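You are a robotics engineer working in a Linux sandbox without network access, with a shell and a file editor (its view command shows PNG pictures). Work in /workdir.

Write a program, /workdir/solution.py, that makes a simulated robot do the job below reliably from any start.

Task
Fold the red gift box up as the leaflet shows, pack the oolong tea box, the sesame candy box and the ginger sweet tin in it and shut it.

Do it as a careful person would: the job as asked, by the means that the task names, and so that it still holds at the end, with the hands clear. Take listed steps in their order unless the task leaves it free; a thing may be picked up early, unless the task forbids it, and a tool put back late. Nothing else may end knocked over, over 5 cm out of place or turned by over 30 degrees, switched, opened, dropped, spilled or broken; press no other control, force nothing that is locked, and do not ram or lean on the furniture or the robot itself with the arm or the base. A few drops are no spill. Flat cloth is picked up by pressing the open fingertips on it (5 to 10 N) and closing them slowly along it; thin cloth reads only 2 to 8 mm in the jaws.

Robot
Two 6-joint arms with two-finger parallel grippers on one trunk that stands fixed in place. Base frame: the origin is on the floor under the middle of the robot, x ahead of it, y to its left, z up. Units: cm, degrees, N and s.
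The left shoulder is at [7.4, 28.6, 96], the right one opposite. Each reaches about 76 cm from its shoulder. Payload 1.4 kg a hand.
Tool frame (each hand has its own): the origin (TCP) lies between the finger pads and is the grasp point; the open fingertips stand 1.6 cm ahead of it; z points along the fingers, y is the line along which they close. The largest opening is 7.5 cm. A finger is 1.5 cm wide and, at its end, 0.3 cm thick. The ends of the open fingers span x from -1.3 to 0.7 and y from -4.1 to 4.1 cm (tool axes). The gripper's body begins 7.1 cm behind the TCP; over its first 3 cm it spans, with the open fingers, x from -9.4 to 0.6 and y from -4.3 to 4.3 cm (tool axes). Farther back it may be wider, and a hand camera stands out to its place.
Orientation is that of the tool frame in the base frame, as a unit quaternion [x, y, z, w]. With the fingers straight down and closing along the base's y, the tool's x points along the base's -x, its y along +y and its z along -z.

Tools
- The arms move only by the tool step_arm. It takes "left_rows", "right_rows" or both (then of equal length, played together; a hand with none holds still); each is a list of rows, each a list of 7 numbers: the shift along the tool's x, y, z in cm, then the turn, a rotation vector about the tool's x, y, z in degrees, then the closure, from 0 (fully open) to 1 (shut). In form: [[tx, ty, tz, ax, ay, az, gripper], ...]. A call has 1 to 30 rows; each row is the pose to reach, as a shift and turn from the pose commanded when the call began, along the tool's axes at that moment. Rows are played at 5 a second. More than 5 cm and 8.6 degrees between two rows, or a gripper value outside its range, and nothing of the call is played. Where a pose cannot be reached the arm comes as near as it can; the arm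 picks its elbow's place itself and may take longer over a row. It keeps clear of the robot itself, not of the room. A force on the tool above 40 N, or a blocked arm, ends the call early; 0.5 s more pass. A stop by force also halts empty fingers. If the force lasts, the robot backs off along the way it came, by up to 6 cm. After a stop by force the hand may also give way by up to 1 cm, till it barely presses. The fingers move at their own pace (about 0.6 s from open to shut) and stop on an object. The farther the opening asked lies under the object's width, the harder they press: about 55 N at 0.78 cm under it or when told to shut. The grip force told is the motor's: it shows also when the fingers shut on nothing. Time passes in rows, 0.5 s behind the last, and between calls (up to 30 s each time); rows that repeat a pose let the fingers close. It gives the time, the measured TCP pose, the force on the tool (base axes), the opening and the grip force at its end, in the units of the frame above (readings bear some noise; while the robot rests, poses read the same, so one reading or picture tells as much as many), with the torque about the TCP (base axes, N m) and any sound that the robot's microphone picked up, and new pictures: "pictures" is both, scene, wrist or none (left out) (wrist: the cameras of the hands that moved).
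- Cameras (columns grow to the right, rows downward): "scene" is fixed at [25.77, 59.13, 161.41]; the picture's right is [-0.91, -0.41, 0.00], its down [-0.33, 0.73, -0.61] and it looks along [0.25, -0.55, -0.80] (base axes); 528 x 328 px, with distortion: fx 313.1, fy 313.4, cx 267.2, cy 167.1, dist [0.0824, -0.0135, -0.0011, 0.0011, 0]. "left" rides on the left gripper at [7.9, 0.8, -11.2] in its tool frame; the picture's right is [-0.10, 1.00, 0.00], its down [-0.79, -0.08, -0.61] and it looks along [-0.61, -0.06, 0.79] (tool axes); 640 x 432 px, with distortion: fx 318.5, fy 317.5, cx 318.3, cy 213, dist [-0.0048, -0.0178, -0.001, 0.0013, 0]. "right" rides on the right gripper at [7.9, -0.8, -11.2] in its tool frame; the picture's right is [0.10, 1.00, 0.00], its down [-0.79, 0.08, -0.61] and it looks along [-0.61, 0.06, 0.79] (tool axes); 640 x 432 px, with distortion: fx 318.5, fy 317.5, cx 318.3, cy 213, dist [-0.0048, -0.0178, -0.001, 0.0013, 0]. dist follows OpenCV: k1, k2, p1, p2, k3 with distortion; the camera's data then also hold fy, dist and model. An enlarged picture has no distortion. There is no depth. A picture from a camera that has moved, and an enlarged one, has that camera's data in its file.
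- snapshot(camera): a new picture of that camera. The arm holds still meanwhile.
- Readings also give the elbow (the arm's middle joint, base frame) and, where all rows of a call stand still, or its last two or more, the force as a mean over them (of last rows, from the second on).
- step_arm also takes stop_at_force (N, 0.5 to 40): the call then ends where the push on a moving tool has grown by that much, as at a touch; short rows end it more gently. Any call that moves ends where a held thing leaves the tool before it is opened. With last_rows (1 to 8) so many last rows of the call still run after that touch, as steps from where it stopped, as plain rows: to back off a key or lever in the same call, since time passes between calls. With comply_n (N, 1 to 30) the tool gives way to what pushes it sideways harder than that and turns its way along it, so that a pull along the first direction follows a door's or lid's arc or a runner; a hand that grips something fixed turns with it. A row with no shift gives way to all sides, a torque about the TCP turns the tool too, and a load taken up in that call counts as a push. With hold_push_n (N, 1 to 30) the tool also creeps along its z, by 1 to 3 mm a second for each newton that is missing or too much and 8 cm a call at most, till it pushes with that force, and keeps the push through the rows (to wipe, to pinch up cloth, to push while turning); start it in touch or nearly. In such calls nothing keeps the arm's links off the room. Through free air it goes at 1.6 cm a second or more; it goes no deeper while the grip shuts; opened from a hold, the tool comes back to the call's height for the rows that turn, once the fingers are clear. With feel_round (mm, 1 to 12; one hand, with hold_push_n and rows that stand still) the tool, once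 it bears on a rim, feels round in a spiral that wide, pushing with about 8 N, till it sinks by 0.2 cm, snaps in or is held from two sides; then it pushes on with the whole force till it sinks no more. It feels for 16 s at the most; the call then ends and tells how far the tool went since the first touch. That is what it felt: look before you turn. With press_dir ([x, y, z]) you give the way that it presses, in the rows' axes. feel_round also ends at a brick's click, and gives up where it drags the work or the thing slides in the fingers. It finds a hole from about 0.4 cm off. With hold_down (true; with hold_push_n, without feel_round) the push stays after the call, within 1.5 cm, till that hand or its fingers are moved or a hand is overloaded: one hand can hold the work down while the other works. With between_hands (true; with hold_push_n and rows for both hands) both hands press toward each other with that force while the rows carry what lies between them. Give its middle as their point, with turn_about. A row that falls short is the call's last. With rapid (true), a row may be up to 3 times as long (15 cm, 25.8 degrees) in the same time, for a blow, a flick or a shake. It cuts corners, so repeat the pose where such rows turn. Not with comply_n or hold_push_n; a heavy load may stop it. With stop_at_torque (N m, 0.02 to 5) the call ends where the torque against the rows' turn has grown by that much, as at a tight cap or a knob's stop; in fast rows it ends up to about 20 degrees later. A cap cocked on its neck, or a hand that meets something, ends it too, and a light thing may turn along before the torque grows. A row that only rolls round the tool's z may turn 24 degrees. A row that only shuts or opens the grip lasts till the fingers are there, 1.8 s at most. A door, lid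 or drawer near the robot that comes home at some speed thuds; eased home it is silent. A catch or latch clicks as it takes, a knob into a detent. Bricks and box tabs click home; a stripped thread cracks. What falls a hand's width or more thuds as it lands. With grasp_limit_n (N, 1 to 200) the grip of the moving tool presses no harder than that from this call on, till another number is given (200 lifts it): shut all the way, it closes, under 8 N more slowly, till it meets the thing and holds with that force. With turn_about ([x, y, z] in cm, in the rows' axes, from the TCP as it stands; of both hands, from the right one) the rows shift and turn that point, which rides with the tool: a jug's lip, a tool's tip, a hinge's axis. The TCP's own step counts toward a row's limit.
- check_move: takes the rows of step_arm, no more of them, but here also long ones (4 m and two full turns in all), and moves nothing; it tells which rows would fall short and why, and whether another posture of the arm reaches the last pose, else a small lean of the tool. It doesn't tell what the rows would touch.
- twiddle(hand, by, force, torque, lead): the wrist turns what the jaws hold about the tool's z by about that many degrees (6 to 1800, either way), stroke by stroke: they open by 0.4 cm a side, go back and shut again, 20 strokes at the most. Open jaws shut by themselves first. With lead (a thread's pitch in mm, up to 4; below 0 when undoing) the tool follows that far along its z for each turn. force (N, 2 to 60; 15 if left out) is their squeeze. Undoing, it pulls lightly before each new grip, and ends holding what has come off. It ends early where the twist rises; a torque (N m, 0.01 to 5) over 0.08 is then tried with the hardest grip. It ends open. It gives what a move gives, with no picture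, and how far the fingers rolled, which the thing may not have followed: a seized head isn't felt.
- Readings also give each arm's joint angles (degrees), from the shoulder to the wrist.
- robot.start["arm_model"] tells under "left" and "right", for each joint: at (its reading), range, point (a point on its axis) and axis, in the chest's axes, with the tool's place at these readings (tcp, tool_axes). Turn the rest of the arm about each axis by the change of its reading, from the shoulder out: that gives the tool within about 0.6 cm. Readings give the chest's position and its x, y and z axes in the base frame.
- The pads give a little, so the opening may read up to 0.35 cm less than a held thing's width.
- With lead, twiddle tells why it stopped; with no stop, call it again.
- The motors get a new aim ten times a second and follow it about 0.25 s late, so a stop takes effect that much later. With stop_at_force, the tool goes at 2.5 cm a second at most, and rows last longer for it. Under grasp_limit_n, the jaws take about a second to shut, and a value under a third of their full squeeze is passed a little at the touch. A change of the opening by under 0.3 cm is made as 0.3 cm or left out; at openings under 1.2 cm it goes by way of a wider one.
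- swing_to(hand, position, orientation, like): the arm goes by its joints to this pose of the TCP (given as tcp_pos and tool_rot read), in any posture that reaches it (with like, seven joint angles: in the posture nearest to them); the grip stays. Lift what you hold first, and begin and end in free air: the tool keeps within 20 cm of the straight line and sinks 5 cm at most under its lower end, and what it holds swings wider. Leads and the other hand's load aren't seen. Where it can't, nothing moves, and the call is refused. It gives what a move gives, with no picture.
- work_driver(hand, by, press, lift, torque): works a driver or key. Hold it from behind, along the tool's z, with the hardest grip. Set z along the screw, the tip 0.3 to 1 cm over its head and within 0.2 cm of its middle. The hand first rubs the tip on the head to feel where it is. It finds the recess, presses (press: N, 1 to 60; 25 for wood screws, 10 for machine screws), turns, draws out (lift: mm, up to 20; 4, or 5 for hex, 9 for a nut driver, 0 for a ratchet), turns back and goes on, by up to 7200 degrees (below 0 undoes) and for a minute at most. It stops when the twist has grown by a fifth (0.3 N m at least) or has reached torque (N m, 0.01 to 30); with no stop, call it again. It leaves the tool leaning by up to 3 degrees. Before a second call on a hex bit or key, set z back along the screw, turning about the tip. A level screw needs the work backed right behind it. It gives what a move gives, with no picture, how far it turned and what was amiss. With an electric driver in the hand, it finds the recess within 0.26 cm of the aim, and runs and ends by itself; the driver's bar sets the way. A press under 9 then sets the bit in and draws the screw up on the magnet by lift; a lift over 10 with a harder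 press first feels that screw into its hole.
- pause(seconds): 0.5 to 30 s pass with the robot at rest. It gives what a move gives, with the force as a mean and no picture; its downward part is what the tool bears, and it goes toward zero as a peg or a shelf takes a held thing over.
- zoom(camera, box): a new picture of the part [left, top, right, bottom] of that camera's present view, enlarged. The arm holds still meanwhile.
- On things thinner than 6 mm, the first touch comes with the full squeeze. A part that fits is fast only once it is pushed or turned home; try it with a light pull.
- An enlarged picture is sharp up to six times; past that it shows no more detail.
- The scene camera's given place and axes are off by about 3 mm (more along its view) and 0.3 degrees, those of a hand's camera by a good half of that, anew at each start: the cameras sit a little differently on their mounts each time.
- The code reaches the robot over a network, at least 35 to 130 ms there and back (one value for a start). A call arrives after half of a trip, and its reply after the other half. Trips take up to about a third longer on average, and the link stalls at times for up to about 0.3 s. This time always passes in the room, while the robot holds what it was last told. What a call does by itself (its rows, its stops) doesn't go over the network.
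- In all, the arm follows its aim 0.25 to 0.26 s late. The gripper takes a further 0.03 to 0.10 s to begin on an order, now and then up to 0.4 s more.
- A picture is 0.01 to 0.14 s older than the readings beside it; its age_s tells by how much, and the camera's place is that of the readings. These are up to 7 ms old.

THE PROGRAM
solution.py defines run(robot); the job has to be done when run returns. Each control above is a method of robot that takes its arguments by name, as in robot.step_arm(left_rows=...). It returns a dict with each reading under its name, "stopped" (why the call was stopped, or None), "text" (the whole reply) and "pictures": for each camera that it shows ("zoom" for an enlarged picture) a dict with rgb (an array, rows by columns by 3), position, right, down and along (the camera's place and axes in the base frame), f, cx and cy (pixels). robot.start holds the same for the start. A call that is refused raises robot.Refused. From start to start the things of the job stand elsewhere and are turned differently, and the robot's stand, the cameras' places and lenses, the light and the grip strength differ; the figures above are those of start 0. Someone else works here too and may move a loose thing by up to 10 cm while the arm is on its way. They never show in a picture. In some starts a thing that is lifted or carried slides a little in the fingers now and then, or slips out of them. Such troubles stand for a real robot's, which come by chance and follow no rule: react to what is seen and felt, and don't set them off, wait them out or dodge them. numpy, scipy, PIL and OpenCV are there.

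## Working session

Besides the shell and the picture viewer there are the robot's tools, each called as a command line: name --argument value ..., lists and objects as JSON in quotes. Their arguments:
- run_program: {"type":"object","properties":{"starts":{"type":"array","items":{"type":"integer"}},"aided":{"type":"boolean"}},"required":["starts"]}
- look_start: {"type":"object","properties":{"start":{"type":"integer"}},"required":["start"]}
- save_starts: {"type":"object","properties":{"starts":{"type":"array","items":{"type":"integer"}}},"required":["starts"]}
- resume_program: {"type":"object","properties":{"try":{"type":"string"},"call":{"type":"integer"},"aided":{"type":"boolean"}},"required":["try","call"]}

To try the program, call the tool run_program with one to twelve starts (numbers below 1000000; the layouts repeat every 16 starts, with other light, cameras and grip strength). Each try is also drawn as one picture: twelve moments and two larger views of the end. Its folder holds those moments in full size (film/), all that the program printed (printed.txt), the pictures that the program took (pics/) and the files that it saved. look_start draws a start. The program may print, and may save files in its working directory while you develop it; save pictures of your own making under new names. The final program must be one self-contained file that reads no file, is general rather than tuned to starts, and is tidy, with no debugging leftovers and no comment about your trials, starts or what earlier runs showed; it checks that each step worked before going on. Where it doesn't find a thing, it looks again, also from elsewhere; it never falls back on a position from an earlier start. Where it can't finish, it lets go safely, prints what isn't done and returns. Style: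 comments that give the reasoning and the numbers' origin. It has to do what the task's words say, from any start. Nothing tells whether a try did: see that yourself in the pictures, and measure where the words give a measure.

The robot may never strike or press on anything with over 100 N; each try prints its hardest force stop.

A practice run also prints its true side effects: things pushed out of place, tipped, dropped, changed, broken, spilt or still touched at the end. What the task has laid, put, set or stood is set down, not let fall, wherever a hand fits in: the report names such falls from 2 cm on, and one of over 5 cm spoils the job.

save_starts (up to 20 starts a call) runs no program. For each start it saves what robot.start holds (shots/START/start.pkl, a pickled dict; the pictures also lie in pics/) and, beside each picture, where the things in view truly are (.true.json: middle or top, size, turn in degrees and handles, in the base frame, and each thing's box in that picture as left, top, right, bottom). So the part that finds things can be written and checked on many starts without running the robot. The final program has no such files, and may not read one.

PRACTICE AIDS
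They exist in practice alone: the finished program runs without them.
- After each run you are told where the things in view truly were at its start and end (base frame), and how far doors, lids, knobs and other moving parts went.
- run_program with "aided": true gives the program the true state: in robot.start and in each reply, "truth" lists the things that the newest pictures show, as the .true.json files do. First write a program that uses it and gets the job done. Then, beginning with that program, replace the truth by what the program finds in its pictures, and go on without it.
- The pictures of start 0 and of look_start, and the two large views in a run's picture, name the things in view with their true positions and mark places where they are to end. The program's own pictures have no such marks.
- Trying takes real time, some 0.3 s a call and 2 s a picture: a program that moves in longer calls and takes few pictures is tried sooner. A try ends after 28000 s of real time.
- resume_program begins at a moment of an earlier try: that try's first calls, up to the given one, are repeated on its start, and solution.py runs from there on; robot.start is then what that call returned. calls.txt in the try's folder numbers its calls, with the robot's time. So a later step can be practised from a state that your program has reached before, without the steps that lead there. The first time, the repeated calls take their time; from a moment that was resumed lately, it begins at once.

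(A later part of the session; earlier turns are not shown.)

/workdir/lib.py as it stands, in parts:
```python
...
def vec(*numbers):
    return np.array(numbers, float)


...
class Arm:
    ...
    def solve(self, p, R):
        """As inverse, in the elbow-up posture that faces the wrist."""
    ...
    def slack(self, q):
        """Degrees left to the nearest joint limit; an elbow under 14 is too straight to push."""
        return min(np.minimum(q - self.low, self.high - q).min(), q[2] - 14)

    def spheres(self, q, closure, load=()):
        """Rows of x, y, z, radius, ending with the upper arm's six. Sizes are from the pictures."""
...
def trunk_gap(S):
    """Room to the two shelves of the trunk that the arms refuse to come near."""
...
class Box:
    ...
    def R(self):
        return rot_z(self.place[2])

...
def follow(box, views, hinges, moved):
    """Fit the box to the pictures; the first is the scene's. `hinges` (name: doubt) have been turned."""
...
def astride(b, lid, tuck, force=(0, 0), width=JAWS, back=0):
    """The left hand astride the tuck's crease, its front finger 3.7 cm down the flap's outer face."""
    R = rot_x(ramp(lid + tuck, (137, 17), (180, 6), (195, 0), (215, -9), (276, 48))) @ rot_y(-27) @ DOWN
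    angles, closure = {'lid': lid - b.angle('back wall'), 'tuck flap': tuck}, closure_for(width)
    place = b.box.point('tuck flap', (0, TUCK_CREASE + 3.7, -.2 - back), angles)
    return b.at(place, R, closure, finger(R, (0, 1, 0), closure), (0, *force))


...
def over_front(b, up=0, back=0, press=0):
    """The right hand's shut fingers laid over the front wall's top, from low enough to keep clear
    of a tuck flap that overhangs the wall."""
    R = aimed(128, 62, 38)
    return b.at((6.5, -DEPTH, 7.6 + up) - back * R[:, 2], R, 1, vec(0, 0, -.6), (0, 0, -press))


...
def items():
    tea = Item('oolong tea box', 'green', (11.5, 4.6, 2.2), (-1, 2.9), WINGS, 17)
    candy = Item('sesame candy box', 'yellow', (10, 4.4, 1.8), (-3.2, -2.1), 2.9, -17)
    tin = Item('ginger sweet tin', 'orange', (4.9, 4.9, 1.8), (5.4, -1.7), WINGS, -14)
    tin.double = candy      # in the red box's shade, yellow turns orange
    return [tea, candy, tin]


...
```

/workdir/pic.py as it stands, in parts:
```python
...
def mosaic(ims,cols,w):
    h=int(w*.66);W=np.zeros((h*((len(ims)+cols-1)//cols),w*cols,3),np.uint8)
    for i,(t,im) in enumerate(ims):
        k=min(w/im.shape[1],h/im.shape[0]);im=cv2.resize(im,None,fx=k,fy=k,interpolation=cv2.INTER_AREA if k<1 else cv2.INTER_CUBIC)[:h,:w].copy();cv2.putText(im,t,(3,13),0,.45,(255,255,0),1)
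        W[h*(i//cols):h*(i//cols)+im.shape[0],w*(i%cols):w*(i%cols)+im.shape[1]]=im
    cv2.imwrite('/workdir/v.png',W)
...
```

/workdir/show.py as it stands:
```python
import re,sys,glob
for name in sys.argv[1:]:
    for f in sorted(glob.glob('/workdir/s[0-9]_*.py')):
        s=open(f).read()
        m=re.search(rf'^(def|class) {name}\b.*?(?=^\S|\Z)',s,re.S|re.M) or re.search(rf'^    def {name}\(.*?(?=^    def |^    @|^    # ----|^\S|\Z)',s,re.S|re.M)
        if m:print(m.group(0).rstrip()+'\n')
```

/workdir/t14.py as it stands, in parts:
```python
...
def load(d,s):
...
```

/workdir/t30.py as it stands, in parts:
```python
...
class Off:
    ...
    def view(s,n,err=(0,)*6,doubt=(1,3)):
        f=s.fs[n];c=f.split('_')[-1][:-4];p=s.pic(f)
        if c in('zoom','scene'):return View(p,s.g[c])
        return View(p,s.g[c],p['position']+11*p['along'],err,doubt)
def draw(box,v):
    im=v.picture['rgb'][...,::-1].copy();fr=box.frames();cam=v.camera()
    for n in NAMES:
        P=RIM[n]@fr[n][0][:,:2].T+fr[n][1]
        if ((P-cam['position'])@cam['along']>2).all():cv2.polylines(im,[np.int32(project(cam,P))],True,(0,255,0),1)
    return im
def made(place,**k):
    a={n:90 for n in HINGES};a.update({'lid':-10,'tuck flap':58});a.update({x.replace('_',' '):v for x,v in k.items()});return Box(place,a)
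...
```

View /workdir/v.png

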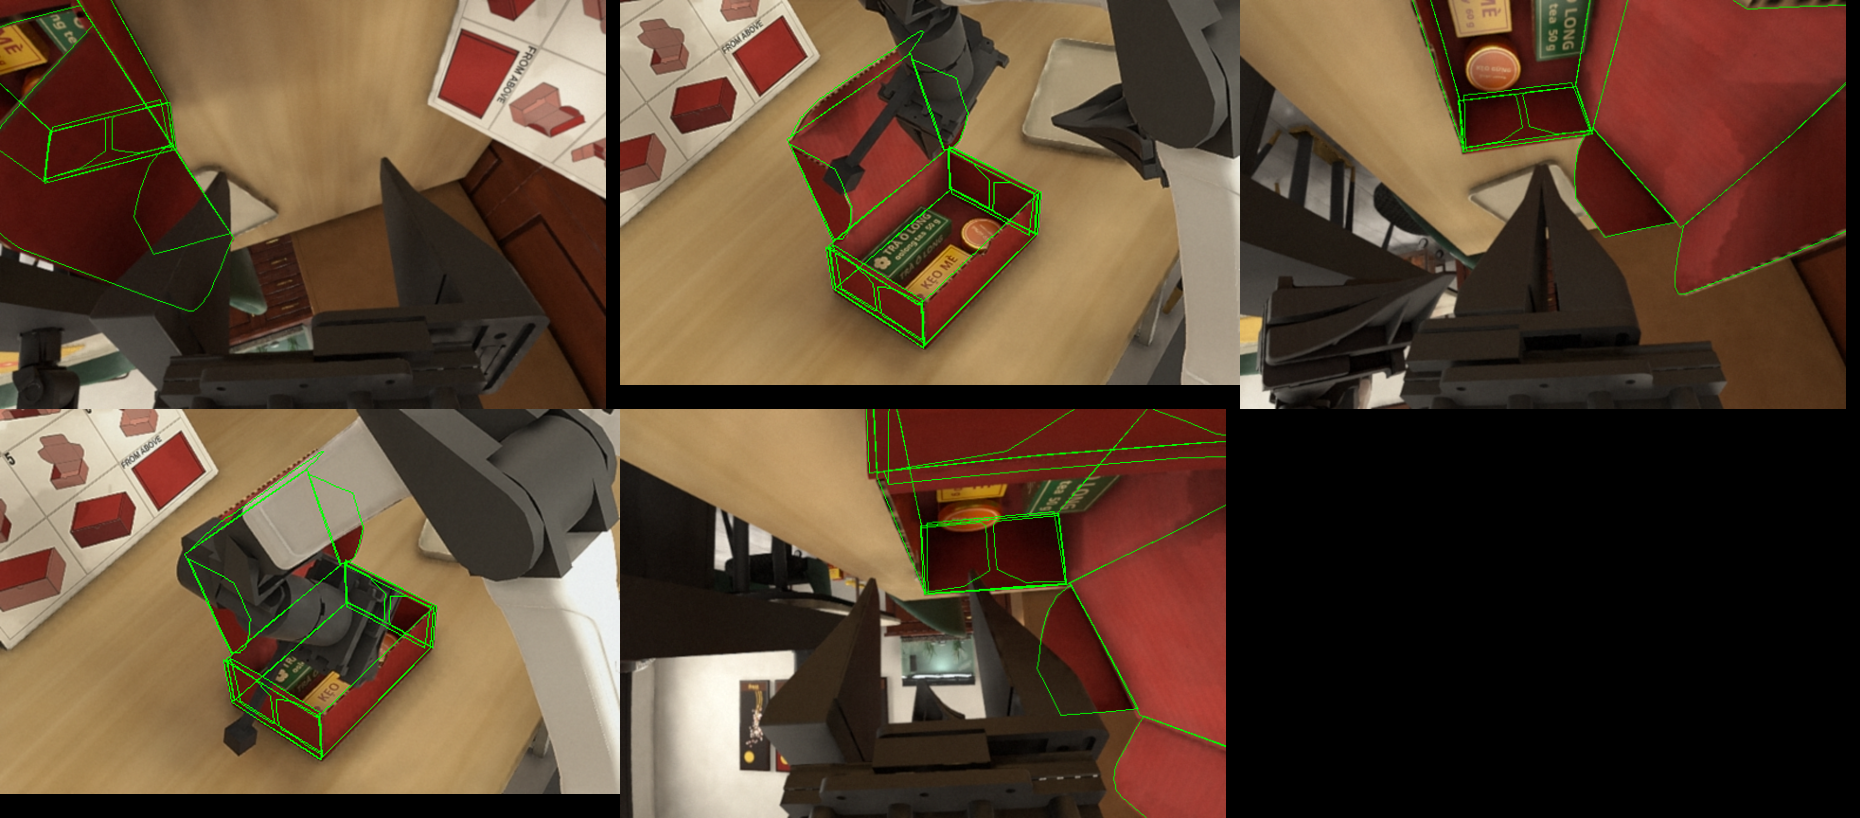

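```bash
cd /workdir && sed -n 347,371p s4_bot.py; sed -n 88,190p s4_bot.py; grep -h "see close_lid" runs/089*/log.txt runs/091*/log.txt runs/08[5-8]*/log.txt 2>/dev/null | grep -v "lid=[3-7][0-9]" | cut -c1-150 | head -50; cat t14.py
```

```text
    def best_place(self, usual, keys, least_x=0):
        """A place for the box near the usual one, on the table and clear of the tray, at which
        the key poses (hand, goal at the box's present place) are well within reach."""
        B, origin = self.box.R, self.box.origin
        keys = [(self.arm[h], B.T @ (p - origin), B.T @ R, g.closure or 0) for h, g in keys for p, R in [self.aim(h, g)]]

        def cost(place):
            box = Box(place, self.box.angles)
            corners = box.corners()
            gaps = [self.clearance(box), corners[:4, 0].min() - self.edge + 1, place[0] - least_x + 2]
            for arm, p, R, closure in keys:
                q, miss = arm.solve(box.origin + box.R @ p, box.R @ R)
                S = arm.spheres(q, closure)
                gaps += [arm.slack(q) / 5 - 2 * miss, trunk_gap(S) + .5, tray_gap(self.tray, S) + .5]
            return (np.maximum(2 - np.array(gaps), 0) ** 2).sum() + .01 * (((place - usual) / (1, 1, 1.5)) ** 2).sum()

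        return descend(cost, usual, np.diag([1, 1, 3]), (4, 2, 1))

    def clearance(self, box):
        """Room between the card and the things around it."""
        points = border_points(box.frames())[0][::4]
        S = np.c_[points, np.zeros(len(points))]
        return min(tray_gap(self.tray, S), furniture_gap(self.edge, S))


                    None if force is None else B @ np.array(force, float))

    def aim(self, hand, goal):
        """The pose to command. The joints are springs, so a force is a matter of aiming beyond."""
        if goal.raw:
            return goal.p, goal.R
        arm = self.arm[hand]
        q, miss = arm.inverse(goal.p, goal.R, self.joints(hand), 12)
        if miss > .1:
            q = arm.solve(goal.p, goal.R)[0]
        p1, R1, points, axes = arm.chain(q)
        q = q - self.offsets[hand].at(q - self.offsets[hand].at(q)) + self.trim[hand]
        if goal.force is not None:
            q = q + np.degrees(np.cross(axes, p1 + R1 @ goal.on - points) @ goal.force / 100 / STIFFNESS)
        p2, R2 = arm.pose(q)
        return goal.p + p2 - p1, R2 @ R1.T @ goal.R

    def rows(self, hand, goals, speed, turn):
        """Poses through the goals, at most `speed` cm and `turn` degrees apart, all within reach."""
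        arm, q, closure = self.arm[hand], self.joints(hand), self.closure[hand]
        rows, last = [], self.command[hand]
        for goal in goals:
            self.goal[hand] = goal
            closure = closure if goal.closure is None else goal.closure
            target = self.aim(hand, goal)
            for p, R in between(last, target, steps(last, target, speed, turn)):
                q, miss = arm.inverse(p, R, q)
                if miss > .1:
                    p, R = arm.pose(np.clip(q, arm.low + 1, arm.high - 1))
                rows.append((p, R, closure))
            last = target
        return rows

    def play(self, rows, **options):
        """Send up to 30 of the rows; gives how many of them were played."""
        call, poses, source, last = {h: [] for h in rows}, {h: [] for h in rows}, [], dict(self.command)
        for i, row in enumerate(zip(*rows.values())):
            count = max(steps(last[h], r, 4.9, 8.5) for h, r in zip(rows, row))
            if i and len(source) + count > 30:
                break
            source += [i] * count
            for h, (p, R, closure) in zip(rows, row):
                p0, R0 = self.command[h]
                poses[h] += between(last[h], (p, R), count)
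                call[h] += [[*map(float, R0.T @ (p1 - p0)), *map(float, to_vector(R0.T @ R1)), float(closure)]
                            for p1, R1 in poses[h][-count:]]
                last[h] = p, R
        self.now = self.robot.step_arm(**{h + '_rows': call[h] for h in rows}, **options)
        # A call ends at a stop, or at the first row that is out of reach.
        unreached = re.findall(r'(left|right) hand out of reach(.*)', self.now['text'])
        ended = re.search(r'row (\d+)', self.now['stopped'] or ' '.join(text for _, text in unreached))
        row = min(int(ended.group(1)), len(source)) - 1 if ended else -1
        done = source[row] + 1
        self.command = {**self.command, **{h: poses[h][row] for h in rows}}
        for h, text in unreached:
            short = re.search(r'short by ([\d.]+) cm and ([\d.]+) deg', text)
            self.command[h] = nearer(self.command[h], self.reading(h), *map(float, short.groups() if short else (99, 99)))
        if self.now['stopped']:     # any stop makes the measured poses the commanded ones, for both hands
            self.command = {h: self.reading(h) for h in END}
        self.closure.update({h: rows[h][done - 1][2] for h in rows})
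        return done

    def go(self, goals, speed=3., turn=8., **options):
        """Move one or both hands through their lists of goals; gives the replies' text."""
        rows = {h: self.rows(h, goals[h], speed, turn) for h in goals}
        count = max(map(len, rows.values()))
        rows = {h: r + r[-1:] * (count - len(r)) for h, r in rows.items()}
        text = ''
        while count:
            done = self.play(rows, **options)
            rows, count = {h: r[done:] for h, r in rows.items()}, count - done
            text, stop = text + self.now['text'], self.now['stopped']
            if not stop:
                continue
            for h in END.keys() - rows.keys():      # the stop has ended the other hand's push
                if h in self.goal and self.goal[h].force is not None:
                    self.play({h: self.rows(h, [self.goal[h]], 1.5, 8)})
            if 'left the tool' not in stop:
                raise Bumped(text)
            if any(self.load[h] for h in rows):
                raise Dropped(text)
        return text

    def move(self, hand, *goals, **options):
        return self.go({hand: goals}, **options)

    def track(self, hand, *goals, free=None, **options):
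        """Go from goal to goal and trim away what lag is left, but for that along `free`.

        The wrist gives up to 0.65 cm for each newton, so a pushing tip would leave its path.
        """
        weight, limit = vec(1, 1, 1, .35, .35, .35), vec(2.5, 2.5, 2.5, 9, 9, 5)
        for goal in goals:
            self.move(hand, goal, **options)
            p, R = self.pose(hand)
            lag = np.r_[goal.p - p, to_vector(goal.R @ R.T)]
            if free is not None:
                n = goal.force / np.linalg.norm(goal.force) if free is True else self.box.R @ free
                lag[:3] -= n * (n @ (goal.p + goal.R @ TIP - p - R @ TIP))
            J = weight[:, None] * self.arm[hand].jacobian(self.joints(hand))
            step = J.T @ np.linalg.solve(J @ J.T + .002 * np.eye(6), weight * lag)
            self.trim[hand] = np.clip(self.trim[hand] + .7 * step, -limit, limit)

 879 1376.7 see close_lid:2236 [ 41.5  11.1 -91.5] err [-0.  -0.   0.4] lid=-22(-20) tuckflap=56(55) hits [164, 48]
 893 1400.3 see close_lid:2236 [ 41.6  11.1 -91.9] err [-0.  -0.1  0.1] lid=-22(-20) tuckflap=55(54) Lwalltop=89(81) Linner=90(99) Rwalltop=89(80) hit
 869 1385.3 see close_lid:2236 [ 40.4  11.2 -91.7] err [0.  0.  0.6] lid=-23(-22) tuckflap=55(53) Rwalltop=89(83) Rinner=90(96) hits [152, 50]
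 965 1469.4 see close_lid:2236 [ 41.4  11.8 -91.2] err [ 0.  -0.3 -0.1] lid=-24(-21) tuckflap=54(54) Lwalltop=89(83) Linner=90(96) Rwalltop=89(81) Rin
 909 1372.1 see close_lid:2236 [ 41.3  11.  -91.5] err [-0.   0.3 -0.2] lid=-23(-21) tuckflap=58(57) Lwalltop=89(85) Linner=90(94) Rwalltop=90(84) hit
 860 1319.0 see close_lid:2236 [ 41.8  11.5 -90.9] err [ 0.2 -0.2  0.2] lid=-22(-20) tuckflap=56(55) Rwalltop=90(80) Rinner=90(99) hits [93, 58]
 974 1488.4 see close_lid:2236 [ 41.5  11.1 -91.5] err [0.1 0.  0.7] lid=-21(-20) tuckflap=55(54) Lwalltop=89(81) Linner=90(98) Rwalltop=89(80) hits [
1012 1564.8 see close_lid:2236 [ 39.4  11.1 -91.5] err [ 0.  -0.1  0.8] lid=-23(-22) tuckflap=58(56) Lwalltop=89(79) Linner=90(101) Rwalltop=89(79) Ri
 927 1462.8 see close_lid:2236 [ 40.7  10.9 -91.9] err [ 0.  -0.1  0. ] lid=-22(-21) tuckflap=46(46) Rwalltop=89(82) hits [109, 52]
1109 1576.9 see close_lid:2236 [ 41.2  11.  -91.4] err [ 0.1 -0.3  0.6] lid=-25(-23) tuckflap=55(57) Lwalltop=89(79) hits [101, 31]
1093 1624.5 see close_lid:2236 [ 42.   11.9 -91.2] err [-0.   0.  -0.2] lid=-24(-22) tuckflap=58(56) hits [148, 60]
 911 1441.5 see close_lid:2236 [ 39.5  11.2 -91.3] err [-0.  -0.1 -0.1] lid=-19(-18) tuckflap=52(51) hits [145, 43]
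1017 1425.8 see close_lid:2249 [ 41.4  11.6 -91.4] err [ 0.1 -0.2 -0.7] lid=-23(-20) tuckflap=58(54) Lwalltop=89(80) Linner=90(99) Rwalltop=90(86) Rin
 821 1252.2 see close_lid:2249 [ 41.3  11.1 -91.9] err [ 0.3 -0.1  0.1] lid=-23(-21) tuckflap=54(56) hits [143, 38]
 903 1376.8 see close_lid:2249 [ 42.   10.4 -92.5] err [ 0.4 -0.1  0.5] lid=-13(-11) tuckflap=56(54) hits [173, 30]
 986 1511.5 see close_lid:2249 [ 41.7  11.6 -91.6] err [ 0.2 -0.1 -0.3] lid=-25(-23) tuckflap=58(57) Rwalltop=90(81) Rinner=90(99) hits [163, 43]
1092 1684.8 see close_lid:2249 [ 42.9  10.1 -93.1] err [ 0.1 -0.1  0.2] lid=25(27) tuckflap=12(72) Rwalltop=90(81) Rinner=90(98) hits [110, 21]
1095 1686.5 see close_lid:2249 [ 42.9  10.1 -93.2] err [ 0.1 -0.1  0.1] lid=25(27) tuckflap=2(72) Rwalltop=90(81) Rinner=90(98) hits [112, 21]
1036 1558.2 see close_lid:2249 [ 41.2  11.  -91.6] err [ 0.  -0.1 -0.1] lid=-25(-22) tuckflap=59(57) Rwalltop=89(80) hits [110, 51]
1178 1745.7 see close_lid:2249 [ 41.2  11.1 -91.8] err [ 0.  -0.2 -0.4] lid=-13(-11) tuckflap=59(57) Rwalltop=89(83) Rinner=90(96) Rlidwing=86(82) hit
 858 1366.2 see close_lid:2249 [ 41.4  11.2 -91.6] err [ 0.1 -0.3 -0.6] lid=-22(-20) tuckflap=57(55) Lwalltop=89(80) Linner=90(99) hits [177, 37]
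 888 1403.1 see close_lid:2249 [ 41.8  11.8 -91.7] err [ 0.2 -0.1 -0.9] lid=-24(-22) tuckflap=59(58) Lwalltop=89(80) Linner=90(100) hits [196, 48]
 909 1373.6 see close_lid:2249 [ 41.5  11.1 -91.1] err [ 0.  -0.1 -0.4] lid=-20(-19) tuckflap=53(52) Lwalltop=89(84) Linner=90(95) hits [113, 49]
 992 1508.4 see close_lid:2249 [ 41.5  11.3 -90.9] err [ 0.1 -0.1 -0.1] lid=-11(-10) tuckflap=53(53) Lwalltop=89(84) Linner=90(95) hits [156, 46]
 932 1417.9 see close_lid:2249 [ 40.5  11.1 -91.3] err [ 0.1 -0.3 -0.2] lid=-22(-20) tuckflap=55(54) Lwalltop=89(84) Linner=90(96) hits [156, 50]
 967 1464.5 see close_lid:2249 [ 39.7  11.3 -91.1] err [ 0.  -0.2  0. ] lid=-16(-17) tuckflap=68(68) Lwalltop=89(84) Linner=90(96) hits [150, 61]
1054 1596.8 see close_lid:2249 [ 39.6  11.3 -90.5] err [ 0.1 -0.2  0.7] lid=-6(-6) tuckflap=54(54) Lwalltop=89(83) Linner=90(96) hits [141, 38]
 904 1428.9 see close_lid:2249 [ 41.9  11.8 -90.6] err [ 0.1 -0.   0.4] lid=-22(-20) tuckflap=50(48) Linner=90(94) hits [159, 55]
1004 1592.9 see close_lid:2249 [ 41.2  11.1 -88.7] err [ 0.  -0.   0.2] lid=-12(-11) tuckflap=57(55) Linner=90(94) hits [152, 50]
 991 1522.6 see close_lid:2127 [ 40.5  10.4 -93.9] err [ 0.  -0.  -0.6] back=95(90) lid=-4(4) tuckflap=153(85) Lwalltop=89(81) Linner=90(98) Rwalltop=
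 978 1526.0 see close_lid:2127 [ 41.1  10.9 -92.3] err [-0.1 -0.1 -0.6]  hits [223, 32]
1050 1561.5 see close_lid:2127 [ 41.3  10.9 -92.3] err [-0.1 -0.1 -0.6]  hits [141, 52]
1112 1591.5 see close_lid:2127 [ 44.   10.4 -91.3] err [-0.  -0.1 -0.5]  hits [130, 56]
1177 1623.1 see close_lid:2127 [ 46.8  10.  -91.7] err [-0.  -0.1 -0. ]  hits [142, 55]
1017 1653.1 see close_lid:2127 [ 41.6  11.7 -90.4] err [-0.1  0.  -0.4] Lwalltop=90(84) Linner=90(95) hits [154, 43]
1088 1688.8 see close_lid:2127 [ 41.8  11.6 -90. ] err [-0.   0.   0.1] Lwalltop=90(84) Linner=90(95) hits [67, 46]
1153 1720.8 see close_lid:2127 [ 44.3  11.2 -88.7] err [-0.   0.   0.3] Lwalltop=90(84) Linner=90(96) hits [65, 47]
1218 1752.9 see close_lid:2127 [ 47.1  11.1 -91.2] err [ 0.1 -0.1 -0.2] Lwalltop=90(84) Linner=90(96) hits [129, 45]
 925 1504.3 see close_lid:2127 [ 41.1  11.1 -92.3] err [ 0.2 -0.2  0.6] back=84(89) lid=-26(-17) tuckflap=154(53) Rlidwing=165(92) hits [120, 4]
 986 1534.4 see close_lid:2136 [ 41.2  11.2 -89. ] err [ 3.5 -0.1 -0.1] back=84(91) lid=86(72) tuckflap=0(57) Rlidwing=165(92) hits [17, 19]
1009 1546.9 see close_lid:2127 [ 37.1  11.3 -87.2] err [ 0.1 -0.2  0.7] Rlidwing=165(92) hits [143, 48]
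1070 1578.3 see close_lid:2127 [ 42.4  11.1 -87.5] err [ 0.2 -0.1  0.5] Rlidwing=165(92) hits [140, 51]
1134 1610.2 see close_lid:2127 [ 48.4  10.6 -87.3] err [ 0.3 -0.1 -0.4] Rlidwing=165(92) hits [167, 41]
 955 1468.2 see close_lid:2176 [ 40.8  11.2 -91. ] err [ 0.2  0.2 -0.3] lid=-24(-23) tuckflap=50(49) Lwalltop=89(80) Linner=90(100) Rwalltop=90(86) hi
1043 1537.0 see close_lid:2202 [ 40.6  11.2 -91.5] err [ 0.2  0.  -0.8] lid=85(92) tuckflap=91(88) Lwalltop=89(80) Linner=90(100) Rwalltop=90(86) hits
 945 1459.2 see close_lid:2176 [ 40.4  11.2 -91.5] err [ 0.2 -0.2  0.7] lid=-24(-22) tuckflap=52(51) Lwalltop=89(80) Linner=90(99) Rwalltop=90(81) Rin
1033 1526.4 see close_lid:2202 [ 40.   11.2 -92. ] err [ 0.1 -0.2  0.3] lid=117(92) tuckflap=62(88) Lwalltop=89(80) Linner=90(99) Rwalltop=90(81) Rinn
 862 1416.5 see close_lid:2176 [ 39.3  11.2 -91.7] err [-0.   0.   0.9] lid=-20(-18) tuckflap=58(56) Lwalltop=89(86) Linner=90(94) Rwalltop=89(84) Rin
 952 1484.5 see close_lid:2202 [ 38.6  11.2 -91.7] err [-0.   0.   0.8] lid=86(91) tuckflap=90(88) Lwalltop=89(86) Linner=90(94) Rwalltop=89(84) Rinne
 800 1328.3 see close_lid:2176 [ 41.1  11.2 -91.7] err [ 0.1 -0.3  0.5] lid=-15(-13) tuckflap=53(52) Rwalltop=89(86) Rinner=90(94) hits [163, 41]
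from lib import *
import pickle,glob,sys
np.set_printoptions(precision=1,suppress=True,linewidth=200)
def load(d,s):
    st,M,box,g,goal,tr,ck=pickle.load(open(d+f'/step{s}.pkl','rb'))
    b=Bot.__new__(Bot);b.__dict__.update(st);b.arm={h:Arm(M['arm_model'][h],np.array(M['chest position']),h) for h in END}
    b.offsets={h:Offsets(b.arm[h]) for h in END}
    for h in END:
        for x in st['seen'][h]:b.offsets[h].add(*x)
    b.box=box and Box(*box);b.goal={};b.grip=None
    b.now={}
    for h in END:
        p,R=b.command[h];q=b.arm[h].solve(p,R)[0]
        b.now.update({h+'_tcp_pos':list(p),h+'_tool_rot':list(Rotation.from_matrix(R).as_quat()),h+'_joint angles':list(np.insert(q,2,0)),h+'_width':1})
    return b
if __name__=='__main__':
  for d in sorted(glob.glob('runs/086_start*')):
    for s,h in ((3,'right'),(5,'left')):
        try:b=load(d,s+1 if glob.glob(d+f'/step{s+1}.pkl') else s)
        except Exception as e:continue
        b.box.place=[vec(*map(float,re.search(r'\[(.*)\]',l).group(1).split())) for l in open(d+'/log.txt') if 'place end_ears' in l][(s-3)//2]
        a=load(d,s).angle(h+' back ear')
        G=[on_ear(b,h,'back',a,back=4.5,clear=1.8),on_ear(b,h,'back',a,back=2,clear=1.8),on_ear(b,h,'back',a,clear=1.5),on_ear(b,h,'back',a,1),on_ear(b,h,'back',-10,1),on_ear(b,h,'back',20,1),on_ear(b,h,'back',60,0,7)]
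        print(d[-2:],h,b.box.place,'%.0f'%a,np.array([b.arm[h].solve(*b.aim(h,g))[0][2] for g in G]),np.array([b.arm[h].solve(g.p,g.R)[0][2] for g in G[:2]]))
  print(b.arm['left'].low,b.arm['left'].high)
```

```bash
cd /workdir && cat > t32.py <<'E'
from t14 import *
import t30,json
d=sorted(glob.glob('runs/091_start*'))[0]
b=load(d,15);arm=b.arm['left'];print(arm.low,arm.high)
for place in((39.5,11,-92),(41,11,-92),(42.4,10.8,-95.2),(43,11,-92)):
  b.box.place=vec(*place)
  for lid,tuck,back in((79,58,3),(69,55,3),(71,53,3),(69,55,0),(69,75,3),(100,115,0),(159,115,0)):
    g=astride(b,lid,tuck,back=back);q,miss=arm.solve(g.p,g.R)
    print(place,lid,tuck,back,'cam',g.p+g.R@vec(7.9,.8,-11.2),'q',q,'miss %.1f slack %.1f trunk %.1f'%(miss,arm.slack(q),trunk_gap(arm.spheres(q,0))))
E
python3 t32.py; python3 show.py Arm | head -90; grep -h -A1 "see close_lid" runs/089*/log.txt | grep "go close" | cut -c1-170 | head -0;  grep -h -B2 "see close_lid" runs/089*/log.txt runs/091*/log.txt| grep "go close\|! close" | cut -c1-170 | head -40
```

```text
[-148.  -88.    2.  -88.    2. -118.] [173. 118. 175.  88. 178. 118.]
(39.5, 11, -92) 79 58 3 cam [ 50.3  23.5 106.9] q [ 20.3  29.3  64.4  61.7  69.6 -71.3] miss 0.0 slack 26.3 trunk 27.1
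(39.5, 11, -92) 69 55 3 cam [ 53.5  23.4 106.3] q [ 19.1  38.4  51.3  66.1  69.  -72.5] miss 0.0 slack 21.9 trunk 29.4
(39.5, 11, -92) 71 53 3 cam [ 53.1  23.4 106.5] q [ 19.2  37.2  53.   65.6  69.1 -72.3] miss 0.0 slack 22.4 trunk 29.1
(39.5, 11, -92) 69 55 0 cam [ 51.   23.5 104.6] q [ 20.   30.4  68.1  57.1  69.4 -71.6] miss 0.0 slack 30.9 trunk 26.4
(39.5, 11, -92) 69 75 3 cam [ 52.1  23.4 106.2] q [ 19.5  35.5  56.   65.8  68.7 -71.9] miss 0.0 slack 22.2 trunk 28.0
(39.5, 11, -92) 100 115 0 cam [46.8 23.6 98.3] q [ 19.9  39.1  65.4  75.1  61.6 -69.9] miss 0.0 slack 12.9 trunk 17.7
(39.5, 11, -92) 159 115 0 cam [32.3 24.1 90.5] q [ 38.2   1.1 157.6 -30.6  90.7 -65.8] miss 0.0 slack 17.4 trunk 3.8
(41, 11, -92) 79 58 3 cam [ 51.8  23.5 106.9] q [ 19.7  33.5  57.9  64.2  69.3 -71.9] miss 0.0 slack 23.8 trunk 28.3
(41, 11, -92) 69 55 3 cam [ 55.   23.4 106.3] q [ 18.5  43.9  41.8  70.3  68.8 -73.1] miss 0.0 slack 17.7 trunk 28.9
(41, 11, -92) 71 53 3 cam [ 54.6  23.4 106.5] q [ 18.6  42.5  44.   69.5  68.9 -72.9] miss 0.0 slack 18.5 trunk 29.4
(41, 11, -92) 69 55 0 cam [ 52.5  23.5 104.6] q [ 19.4  34.3  61.8  59.6  69.2 -72.2] miss 0.0 slack 28.4 trunk 27.6
(41, 11, -92) 69 75 3 cam [ 53.6  23.4 106.2] q [ 18.9  40.4  47.8  69.3  68.5 -72.5] miss 0.0 slack 18.7 trunk 29.2
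(41, 11, -92) 100 115 0 cam [48.3 23.6 98.3] q [ 19.2  43.4  58.2  78.4  61.6 -70.6] miss 0.0 slack 9.6 trunk 19.1
(41, 11, -92) 159 115 0 cam [33.8 24.1 90.5] q [ 36.    3.6 155.  -30.4  89.  -67.2] miss 0.0 slack 20.0 trunk 4.9
(42.4, 10.8, -95.2) 79 58 3 cam [ 53.9  22.7 106.9] q [ 19.7  39.7  47.5  69.5  68.  -75.1] miss 0.0 slack 18.5 trunk 29.5
(42.4, 10.8, -95.2) 69 55 3 cam [ 57.1  22.4 106.3] q [ 18.7  58.7  13.8  84.5  67.6 -76. ] miss 0.1 slack -0.2 trunk 24.0
(42.4, 10.8, -95.2) 71 53 3 cam [ 56.7  22.4 106.5] q [ 18.8  53.9  22.7  80.4  67.7 -75.9] miss 0.0 slack 7.6 trunk 25.7
(42.4, 10.8, -95.2) 69 55 0 cam [ 54.6  22.6 104.6] q [ 19.4  40.2  52.   64.6  67.9 -75.3] miss 0.0 slack 23.4 trunk 28.8
(42.4, 10.8, -95.2) 69 75 3 cam [ 55.7  22.5 106.2] q [ 19.   49.3  31.9  77.5  67.4 -75.5] miss 0.0 slack 10.5 trunk 27.2
(42.4, 10.8, -95.2) 100 115 0 cam [50.4 23.  98.3] q [ 19.3  50.2  46.2  85.2  61.7 -74.1] miss 0.0 slack 2.8 trunk 20.3
(42.4, 10.8, -95.2) 159 115 0 cam [36.  24.3 90.5] q [ 32.5   5.6 152.6 -29.8  83.7 -71.4] miss 0.0 slack 22.4 trunk 5.7
(43, 11, -92) 79 58 3 cam [ 53.8  23.5 106.9] q [ 18.8  39.9  47.3  68.7  68.9 -72.7] miss 0.0 slack 19.3 trunk 30.0
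(43, 11, -92) 69 55 3 cam [ 57.   23.4 106.3] q [ 17.7  58.7  13.8  83.6  68.5 -73.8] miss 0.1 slack -0.2 trunk 24.0
(43, 11, -92) 71 53 3 cam [ 56.6  23.4 106.5] q [ 17.9  54.2  22.4  79.7  68.6 -73.7] miss 0.0 slack 8.3 trunk 25.6
(43, 11, -92) 69 55 0 cam [ 54.5  23.5 104.6] q [ 18.6  40.4  51.8  63.8  68.8 -73. ] miss 0.0 slack 24.2 trunk 29.3
(43, 11, -92) 69 75 3 cam [ 55.6  23.4 106.2] q [ 18.1  49.5  31.6  76.7  68.2 -73.2] miss 0.0 slack 11.3 trunk 27.2
(43, 11, -92) 100 115 0 cam [50.3 23.6 98.3] q [ 18.4  50.2  46.2  84.   61.6 -71.5] miss 0.0 slack 4.0 trunk 20.9
(43, 11, -92) 159 115 0 cam [35.8 24.1 90.5] q [ 33.4   6.8 151.2 -29.8  86.9 -68.8] miss 0.0 slack 23.8 trunk 6.3
class Arm:
    """Kinematics from robot.start['arm_model'], and the arm's shape as a set of spheres."""
    JOINTS = [0, 1, 3, 4, 5, 6]         # the third reading belongs to no joint
    WRIST = vec(-4.4, 0, -16.6)         # where the last two axes cross, in the tool frame

    def __init__(self, model, chest, hand):
        self.hand = hand
        self.zero = np.array(model['at'])[self.JOINTS]
        self.low, self.high = np.array(model['range'])[self.JOINTS].T
        self.points = np.array(model['point'])[self.JOINTS] + chest
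        self.axes = np.array(model['axis'])[self.JOINTS]
        self.tcp = np.array(model['tcp']) + chest
        self.tool = Rotation.from_matrix(np.array(model['tool_axes']).T).as_matrix()

    def chain(self, q):
        """TCP position and orientation, and a point and the direction of each joint's axis."""
        R, t, points, axes = np.eye(3), np.zeros(3), [], []
        for point, axis, angle in zip(self.points, self.axes, q - self.zero):
            points.append(R @ point + t)
            axes.append(R @ axis)
            turn = rot(axis, angle)
            R, t = R @ turn, t + R @ (point - turn @ point)
        return R @ self.tcp + t, R @ self.tool, np.array(points), np.array(axes)

    def pose(self, q):
        return self.chain(q)[:2]

    def jacobian(self, q):
        """Shift (cm) and turn (degrees) of the tool for one degree of each joint."""
        p, _, points, axes = self.chain(q)
        return np.r_[np.radians(np.cross(axes, p - points).T), axes.T]

    def inverse(self, p, R, q, rounds=40):
        """Joint angles near q for a pose, and the error left (a radian counts as 20 cm)."""
        for _ in range(rounds):
            p1, R1, points, axes = self.chain(q)
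            error = np.r_[p - p1, 20 * Rotation.from_matrix(R @ R1.T).as_rotvec()]
            if np.abs(error).max() < .01:
                break
            J = np.r_[np.cross(axes, p1 - points).T, 20 * axes.T]
            step = np.degrees(J.T @ np.linalg.solve(J @ J.T + np.eye(6), error))
            q = np.clip(q + step * min(1, 25 / np.abs(step).max()), self.low, self.high)
        return q, np.linalg.norm(error)

    def solve(self, p, R):
        """As inverse, in the elbow-up posture that faces the wrist."""
        x, y, _ = p + R @ self.WRIST - self.points[0]
        heading = np.degrees(np.arctan2(y, x)) * self.axes[0][2]
        tried = []
        for roll in (0, 80, -80):
            tried.append(self.inverse(p, R, vec(heading, 30, 80, 50, 90, roll), 25))
            if tried[-1][1] < .03:
                break
        return min(tried, key=lambda t: t[1])

    def slack(self, q):
        """Degrees left to the nearest joint limit; an elbow under 14 is too straight to push."""
        return min(np.minimum(q - self.low, self.high - q).min(), q[2] - 14)

    def spheres(self, q, closure, load=()):
        """Rows of x, y, z, radius, ending with the upper arm's six. Sizes are from the pictures."""
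        p, R, points, axes = self.chain(q)
        half = JAWS / 2 * (1 - closure)
        a_finger = [(.1, .2, 1.2, .45), (-.2, .4, 0, .8), (0, .7, -1.8, 1), (-2, .5, -1.8, 1),
                    (0, 1.1, -4, 1.2), (-2.5, 1, -4, 1.2), (-5.3, 1, -4.2, 1.2),
                    (-8.2, 1, -4.9, 1.1), (-8.2, 1, -7, 1.1), (0, 1, -6, 1.1)]
        hand = [(x, k * (half + y), z, r) for k in (1, -1) for x, y, z, r in a_finger]
        hand += [(x, y, -6.8, 1.5) for x in (-8, -4.2, -.3) for y in (-2.8, 0, 2.8)]    # palm
        hand += [(-4.4, 0, z, 3) for z in (-10, -13, -16, -18.5)]                       # motors
        hand += [(x, -END[self.hand] * x / 10, -12.4, r)                                # camera
                 for x, r in ((8, 1.8), (5, .7), (3, .7), (1, .7))]
        hand = np.array(hand + list(load))
        wrist = p + R @ self.WRIST
        out = axes[4] * np.sign((points[4] - wrist) @ axes[4])
        up = np.cross(axes[3], points[3] - points[2])
        up *= np.sign(up[2]) / np.linalg.norm(up)
        links = [[*wrist + out * k, 3.1] for k in (5.5, 7.8)]
        links += [[*points[3] + axes[3] * k, 3.2] for k in (-1.5, 1.5)]
        links += [[*points[2] + (points[3] - points[2]) * t + 4 * (1 - t) * up, 3.3]
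                  for t in np.linspace(0, .85, 7)]
        links += [[*points[1] + (points[2] - points[1]) * t, 3.5] for t in np.linspace(.3, 1, 6)]
        return np.r_[np.c_[hand[:, :3] @ R.T + p, hand[:, 3]], links]

 876 1376.7     go close_lid:2236 l tip [-0.2 15.2 24.9] goal [ 0.2 14.7 24.7] F [-1.   0.4  1.4] w 7.48 g 0
 899 1397.4     go close_lid:2250 l tip [ 0.1 -3.2 11.8] goal [ 0.  -2.6 12.2] F [ 0.2 -0.3  4.1] w 4.14 g 3
 900 1398.2     go close_lid:2250 l tip [-0.1 -3.5 11. ] goal [ 0.  -3.  11.4] F [ 0.2 -1.7  4.8] w 4.14 g 2
 890 1400.3     go close_lid:2236 l tip [ 0.1 15.2 24.3] goal [ 0.3 15.2 24.6] F [1.2 2.7 2. ] w 7.50 g 0
 913 1422.3     go close_lid:2250 l tip [-0.1 -2.9 12.2] goal [ 0.  -2.6 12.2] F [-0.3  0.6  4.4] w 4.10 g 2
 914 1423.2     go close_lid:2250 l tip [-0.  -3.5 11.1] goal [ 0.  -3.  11.4] F [-1.1  0.1  4.9] w 4.10 g 3
 866 1385.3     go close_lid:2236 l tip [-0.2 15.9 24.7] goal [ 0.2 15.7 24. ] F [-0.1 -0.3  0.1] w 7.47 g 0
 889 1406.0     go close_lid:2250 l tip [ 0.2 -2.7 12.3] goal [ 0.  -2.6 12.2] F [-0.9  0.7  4.5] w 4.11 g 3
 890 1407.0     go close_lid:2250 l tip [ 0.1 -3.3 11.3] goal [ 0.  -3.  11.4] F [2.1 4.4 1.6] w 4.11 g 3
 963 1469.4     go close_lid:2236 l tip [ 0.5 15.7 24.3] goal [-0.7 15.8 24.2] F [0.3 4.1 2.8] w 7.49 g 0
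 985 1489.3     go close_lid:2250 l tip [-0.1 -2.9 12.1] goal [ 0.  -2.6 12.2] F [-0.6  1.   3.8] w 4.17 g 3
 986 1490.2     go close_lid:2250 l tip [-0.1 -3.4 11.1] goal [ 0.  -3.  11.4] F [0.2 0.7 2.1] w 4.17 g 3
 906 1372.1     go close_lid:2236 l tip [-0.1 15.5 25. ] goal [-0.1 14.9 25.4] F [0.6 5.4 2.8] w 7.46 g 0
 929 1391.8     go close_lid:2250 l tip [ 0.1 -2.7 12.3] goal [-0.  -2.6 12.2] F [ 0.2 -1.2  3. ] w 4.13 g 2
 930 1393.3     go close_lid:2250 l tip [ 0.2 -2.9 11.5] goal [-0.  -3.  11.4] F [ 0.4 -0.7  2.3] w 4.13 g 1
 858 1319.0     go close_lid:2236 l tip [-0.1 15.1 24.7] goal [ 0.2 14.5 24.6] F [-1.2 -0.4  0.3] w 7.50 g 0
 880 1338.2     go close_lid:2250 l tip [ 0.  -3.1 11.9] goal [-0.  -2.6 12.2] F [0.7 1.5 3.6] w 4.12 g 3
 881 1338.9     go close_lid:2250 l tip [-0.  -3.4 11.1] goal [ 0.  -3.  11.4] F [-0.2  1.   1.8] w 4.12 g 3
 971 1488.4     go close_lid:2236 l tip [-0.2 15.4 24.9] goal [ 0.7 15.  25. ] F [-1.   0.2  1.3] w 7.48 g 0
 994 1508.3     go close_lid:2250 l tip [ 0. -3. 12.] goal [-0.  -2.6 12.2] F [0.4 0.4 3.4] w 4.14 g 3
 995 1509.1     go close_lid:2250 l tip [-0.1 -3.3 11.2] goal [-0.  -3.  11.4] F [1.2 1.5 2.8] w 4.14 g 3
1009 1564.8     go close_lid:2236 l tip [ 0.  15.6 24.8] goal [-0.2 15.3 23.8] F [-1.8 -5.6 -2.2] w 7.49 g 0
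1032 1586.3     go close_lid:2250 l tip [-0.  -2.9 12.3] goal [-0.  -2.6 12.2] F [0.5 0.2 4.5] w 4.09 g 3
1033 1587.3     go close_lid:2250 l tip [-0.1 -3.5 11.1] goal [-0.  -3.  11.4] F [0.8 0.6 2.8] w 4.09 g 3
 924 1462.8     go close_lid:2236 l tip [ 0.1 16.  24.6] goal [ 0.1 15.7 23.9] F [1.8 6.9 1.6] w 7.50 g 0
 947 1483.8     go close_lid:2250 l tip [-0.1 -3.1 12.1] goal [-0.  -2.6 12.2] F [-0.8  1.   1.9] w 4.12 g 3
 948 1484.6     go close_lid:2250 l tip [-0.1 -3.5 11.2] goal [ 0.  -3.  11.4] F [0.5 0.7 3.9] w 4.09 g 3
1106 1576.9     go close_lid:2236 l tip [ 0.2 16.1 23.1] goal [ 0.3 16.4 25.5] F [0.  0.  0.8] w 7.51 g 0
1129 1597.1     go close_lid:2250 l tip [-0.  -2.8 12.3] goal [-0.  -2.6 12.2] F [0.6 1.2 0.3] w 4.02 g 0
1130 1597.9     go close_lid:2250 l tip [-0.  -3.3 11.3] goal [-0.  -3.  11.4] F [0.1 1.1 3. ] w 4.02 g 0
1139 1608.6     go close_lid:2236 l tip [-0.  -1.4 19.3] goal [ 0.4 -1.1 20.6] F [-0.5 -3.7 -0.3] w 7.51 g 0
1155 1622.3     go close_lid:2250 l tip [ 0.1 -2.9 12.2] goal [-0.  -2.6 12.2] F [ 0.4  1.1 -0.2] w 4.13 g 0
1156 1623.1     go close_lid:2250 l tip [ 0.1 -3.1 11.5] goal [-0.  -3.  11.4] F [-1.   0.8  0.7] w 4.13 g 0
1166 1634.4     go close_lid:2236 l tip [ 0.  -1.7 18.9] goal [ 0.5 -1.3 20.2] F [ 0.5 -2.2 -0.4] w 7.51 g 0
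1182 1648.3     go close_lid:2250 l tip [-0.  -2.9 12.1] goal [ 0.  -2.6 12.2] F [-0.2  1.1  0.5] w 4.13 g 0
1183 1649.0     go close_lid:2250 l tip [-0.  -3.2 11.5] goal [ 0.  -3.  11.4] F [-1.3  1.9  2. ] w 4.13 g 0
1194 1661.0     go close_lid:2236 l tip [ 0.  -1.9 18.6] goal [ 0.4 -1.5 20.1] F [ 0.7 -1.   0.4] w 7.51 g 0
1209 1674.5     go close_lid:2250 l tip [-0.1 -3.1 11.8] goal [-0.  -2.6 12.2] F [0.4 2.3 0.9] w 4.13 g 0
1210 1675.2     go close_lid:2250 l tip [-0.  -3.3 11.3] goal [ 0.  -3.  11.4] F [1.  1.2 1.8] w 4.13 g 0
1219 1687.4     go close_lid:2236 l tip [ 0.1 -2.1 18.2] goal [ 0.4 -1.6 20. ] F [ 0.1 -2.7 -0.5] w 7.51 g 0
```

```bash
cd /workdir && cat > t33.py <<'E'
from t30 import *
import t14
from pic import mosaic
o=Off('094_start146');ims=[]
d=sorted(glob.glob('runs/091_start*'))[0]
b=t14.load(d,15);arm=b.arm['right']
box=made((41,11,-95),lid=57,tuck_flap=114)
for z,h,g in((982,983,{'lid':(57,6),'tuck flap':(114,10)}),(982,983,{'lid':(57,10),'tuck flap':(114,10)}),(1011,1012,{'lid':(88,30),'tuck flap':(90,20)}),(1017,1018,{'lid':(45,10),'tuck flap':(55,10)}),(1041,1042,{'lid':(45,10),'tuck flap':(55,10)})):
  for it in range(2):
    box.angles.update({k:v[0] for k,v in g.items()});vs=[o.view(z),o.view(h,(1,1,-1,1.5,2.5,-2.3) if 'left' in o.fs[h] else (0,)*6,(.5,1.5) if 'left' in o.fs[h] else (1,4))]
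    follow(box,vs,{k:v[1] for k,v in g.items()},2.)
    print(z,box.place,box.angles['lid'],box.angles['tuck flap'],[v.hits for v in vs],vs[1].error,vs[1].picture['position'],vs[1].picture['along'])
  ims+=[('',draw(box,v)) for v in vs]
mosaic(ims,4,480)
for place in (box.place,(39,11,-92),(41,11,-92),(43,11,-92)):
  b.box.place=vec(*place)
  for g in (over_front(b,2,5),over_front(b,1.5),over_front(b)):
    q,miss=arm.solve(g.p,g.R);print(place,'cam',g.p+g.R@vec(7.9,-.8,-11.2),'q',q,'miss %.1f slack %.1f trunk %.1f'%(miss,arm.slack(q),trunk_gap(arm.spheres(q,1))))
E
python3 t33.py
```

```text
982 [ 38.   11.2 -91.9] 76.06371454447907 116.19137955428309 [57, 19] [ 1.   0.9 -1.   1.7  2.4 -2.9] [35.1 22.9 91. ] [ 0.1 -0.9 -0.4]
982 [ 38.   11.2 -91.8] 76.11770920522494 116.16540653899732 [56, 20] [ 1.   0.9 -1.   1.7  2.4 -2.9] [35.1 22.9 91. ] [ 0.1 -0.9 -0.4]
982 [ 38.   11.2 -91.9] 76.11641735132241 116.18368472307709 [56, 20] [ 1.   0.9 -1.   1.7  2.4 -2.9] [35.1 22.9 91. ] [ 0.1 -0.9 -0.4]
982 [ 38.   11.2 -91.8] 76.11514350465833 116.16457041881998 [56, 20] [ 1.   0.9 -1.   1.7  2.4 -2.9] [35.1 22.9 91. ] [ 0.1 -0.9 -0.4]
1011 [ 32.2   9.7 -95. ] 57.375307722387184 26.077246027916285 [122, 21] [ 1.1  1.3 -1.4  2.5  1.5 -2.9] [27.  24.8 98.1] [ 0.1 -0.9 -0.4]
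1011 [ 32.2   9.7 -95.1] 56.90509445291534 27.98275221477471 [118, 22] [ 1.2  1.3 -1.4  2.4  1.4 -3. ] [27.  24.8 98.1] [ 0.1 -0.9 -0.4]
1017 [ 32.2   9.7 -95.1] 58.115865712857236 23.35066888413158 [125, 81] [ 1.6  0.1 -0.6 -3.8 -2.4 -1.3] [ 17.3 -11.9  91.5] [ 0.2  0.9 -0.3]
1017 [ 32.2   9.7 -95.2] 58.119310014392035 23.29949293778287 [125, 80] [ 1.6  0.2 -0.6 -3.8 -2.3 -1.4] [ 17.3 -11.9  91.5] [ 0.2  0.9 -0.3]
1041 [ 32.2   9.6 -95.2] 58.71402606498047 21.699076173207818 [109, 85] [ 1.6  1.7 -1.5  3.6  1.2 -2.6] [16.4 24.4 94.6] [-0.  -0.9 -0.4]
1041 [ 32.2   9.6 -95.1] 58.68573889267882 21.902368751182696 [107, 86] [ 1.6  1.7 -1.5  3.7  1.1 -2.5] [16.4 24.4 94.6] [-0.  -0.9 -0.4]
[ 32.2   9.6 -95.1] cam [ 18.3 -10.2  91.6] q [ 87.5  18.8 148.1 -34.3 136.  -56.6] miss 0.0 slack 26.9 trunk 0.0
[ 32.2   9.6 -95.1] cam [22.  -7.8 88.8] q [ 80.6  30.3 142.5 -44.5 130.8 -62.7] miss 0.0 slack 32.5 trunk -1.8
[ 32.2   9.6 -95.1] cam [22.  -7.8 87.3] q [ 80.6  34.2 142.3 -48.2 130.8 -62.7] miss 0.0 slack 32.7 trunk -1.7
(39, 11, -92) cam [26.2 -9.5 91.6] q [ 72.3  22.1 146.8 -45.5 121.5 -71. ] miss 0.0 slack 28.2 trunk 0.2
(39, 11, -92) cam [29.8 -6.9 88.8] q [ 67.6  33.7 138.  -49.8 117.6 -73.9] miss 0.0 slack 37.0 trunk -0.7
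(39, 11, -92) cam [29.8 -6.9 87.3] q [ 67.6  37.4 137.7 -53.1 117.6 -73.9] miss 0.0 slack 34.9 trunk -1.5
(41, 11, -92) cam [28.2 -9.5 91.6] q [ 68.5  23.2 145.3 -46.3 118.4 -73.3] miss 0.0 slack 29.7 trunk 0.5
(41, 11, -92) cam [31.8 -6.9 88.8] q [ 64.4  34.7 136.1 -49.6 114.9 -75.7] miss 0.0 slack 38.4 trunk 0.3
(41, 11, -92) cam [31.8 -6.9 87.3] q [ 64.4  38.3 135.7 -52.9 114.9 -75.7] miss 0.0 slack 35.1 trunk -0.9
(43, 11, -92) cam [30.2 -9.5 91.6] q [ 65.   24.4 143.6 -46.7 115.4 -75.4] miss 0.0 slack 31.4 trunk 1.9
(43, 11, -92) cam [33.8 -6.9 88.8] q [ 61.4  35.8 133.9 -49.1 112.3 -77.4] miss 0.0 slack 38.9 trunk 0.9
(43, 11, -92) cam [33.8 -6.9 87.3] q [ 61.4  39.2 133.5 -52.3 112.3 -77.4] miss 0.0 slack 35.7 trunk 0.3
```

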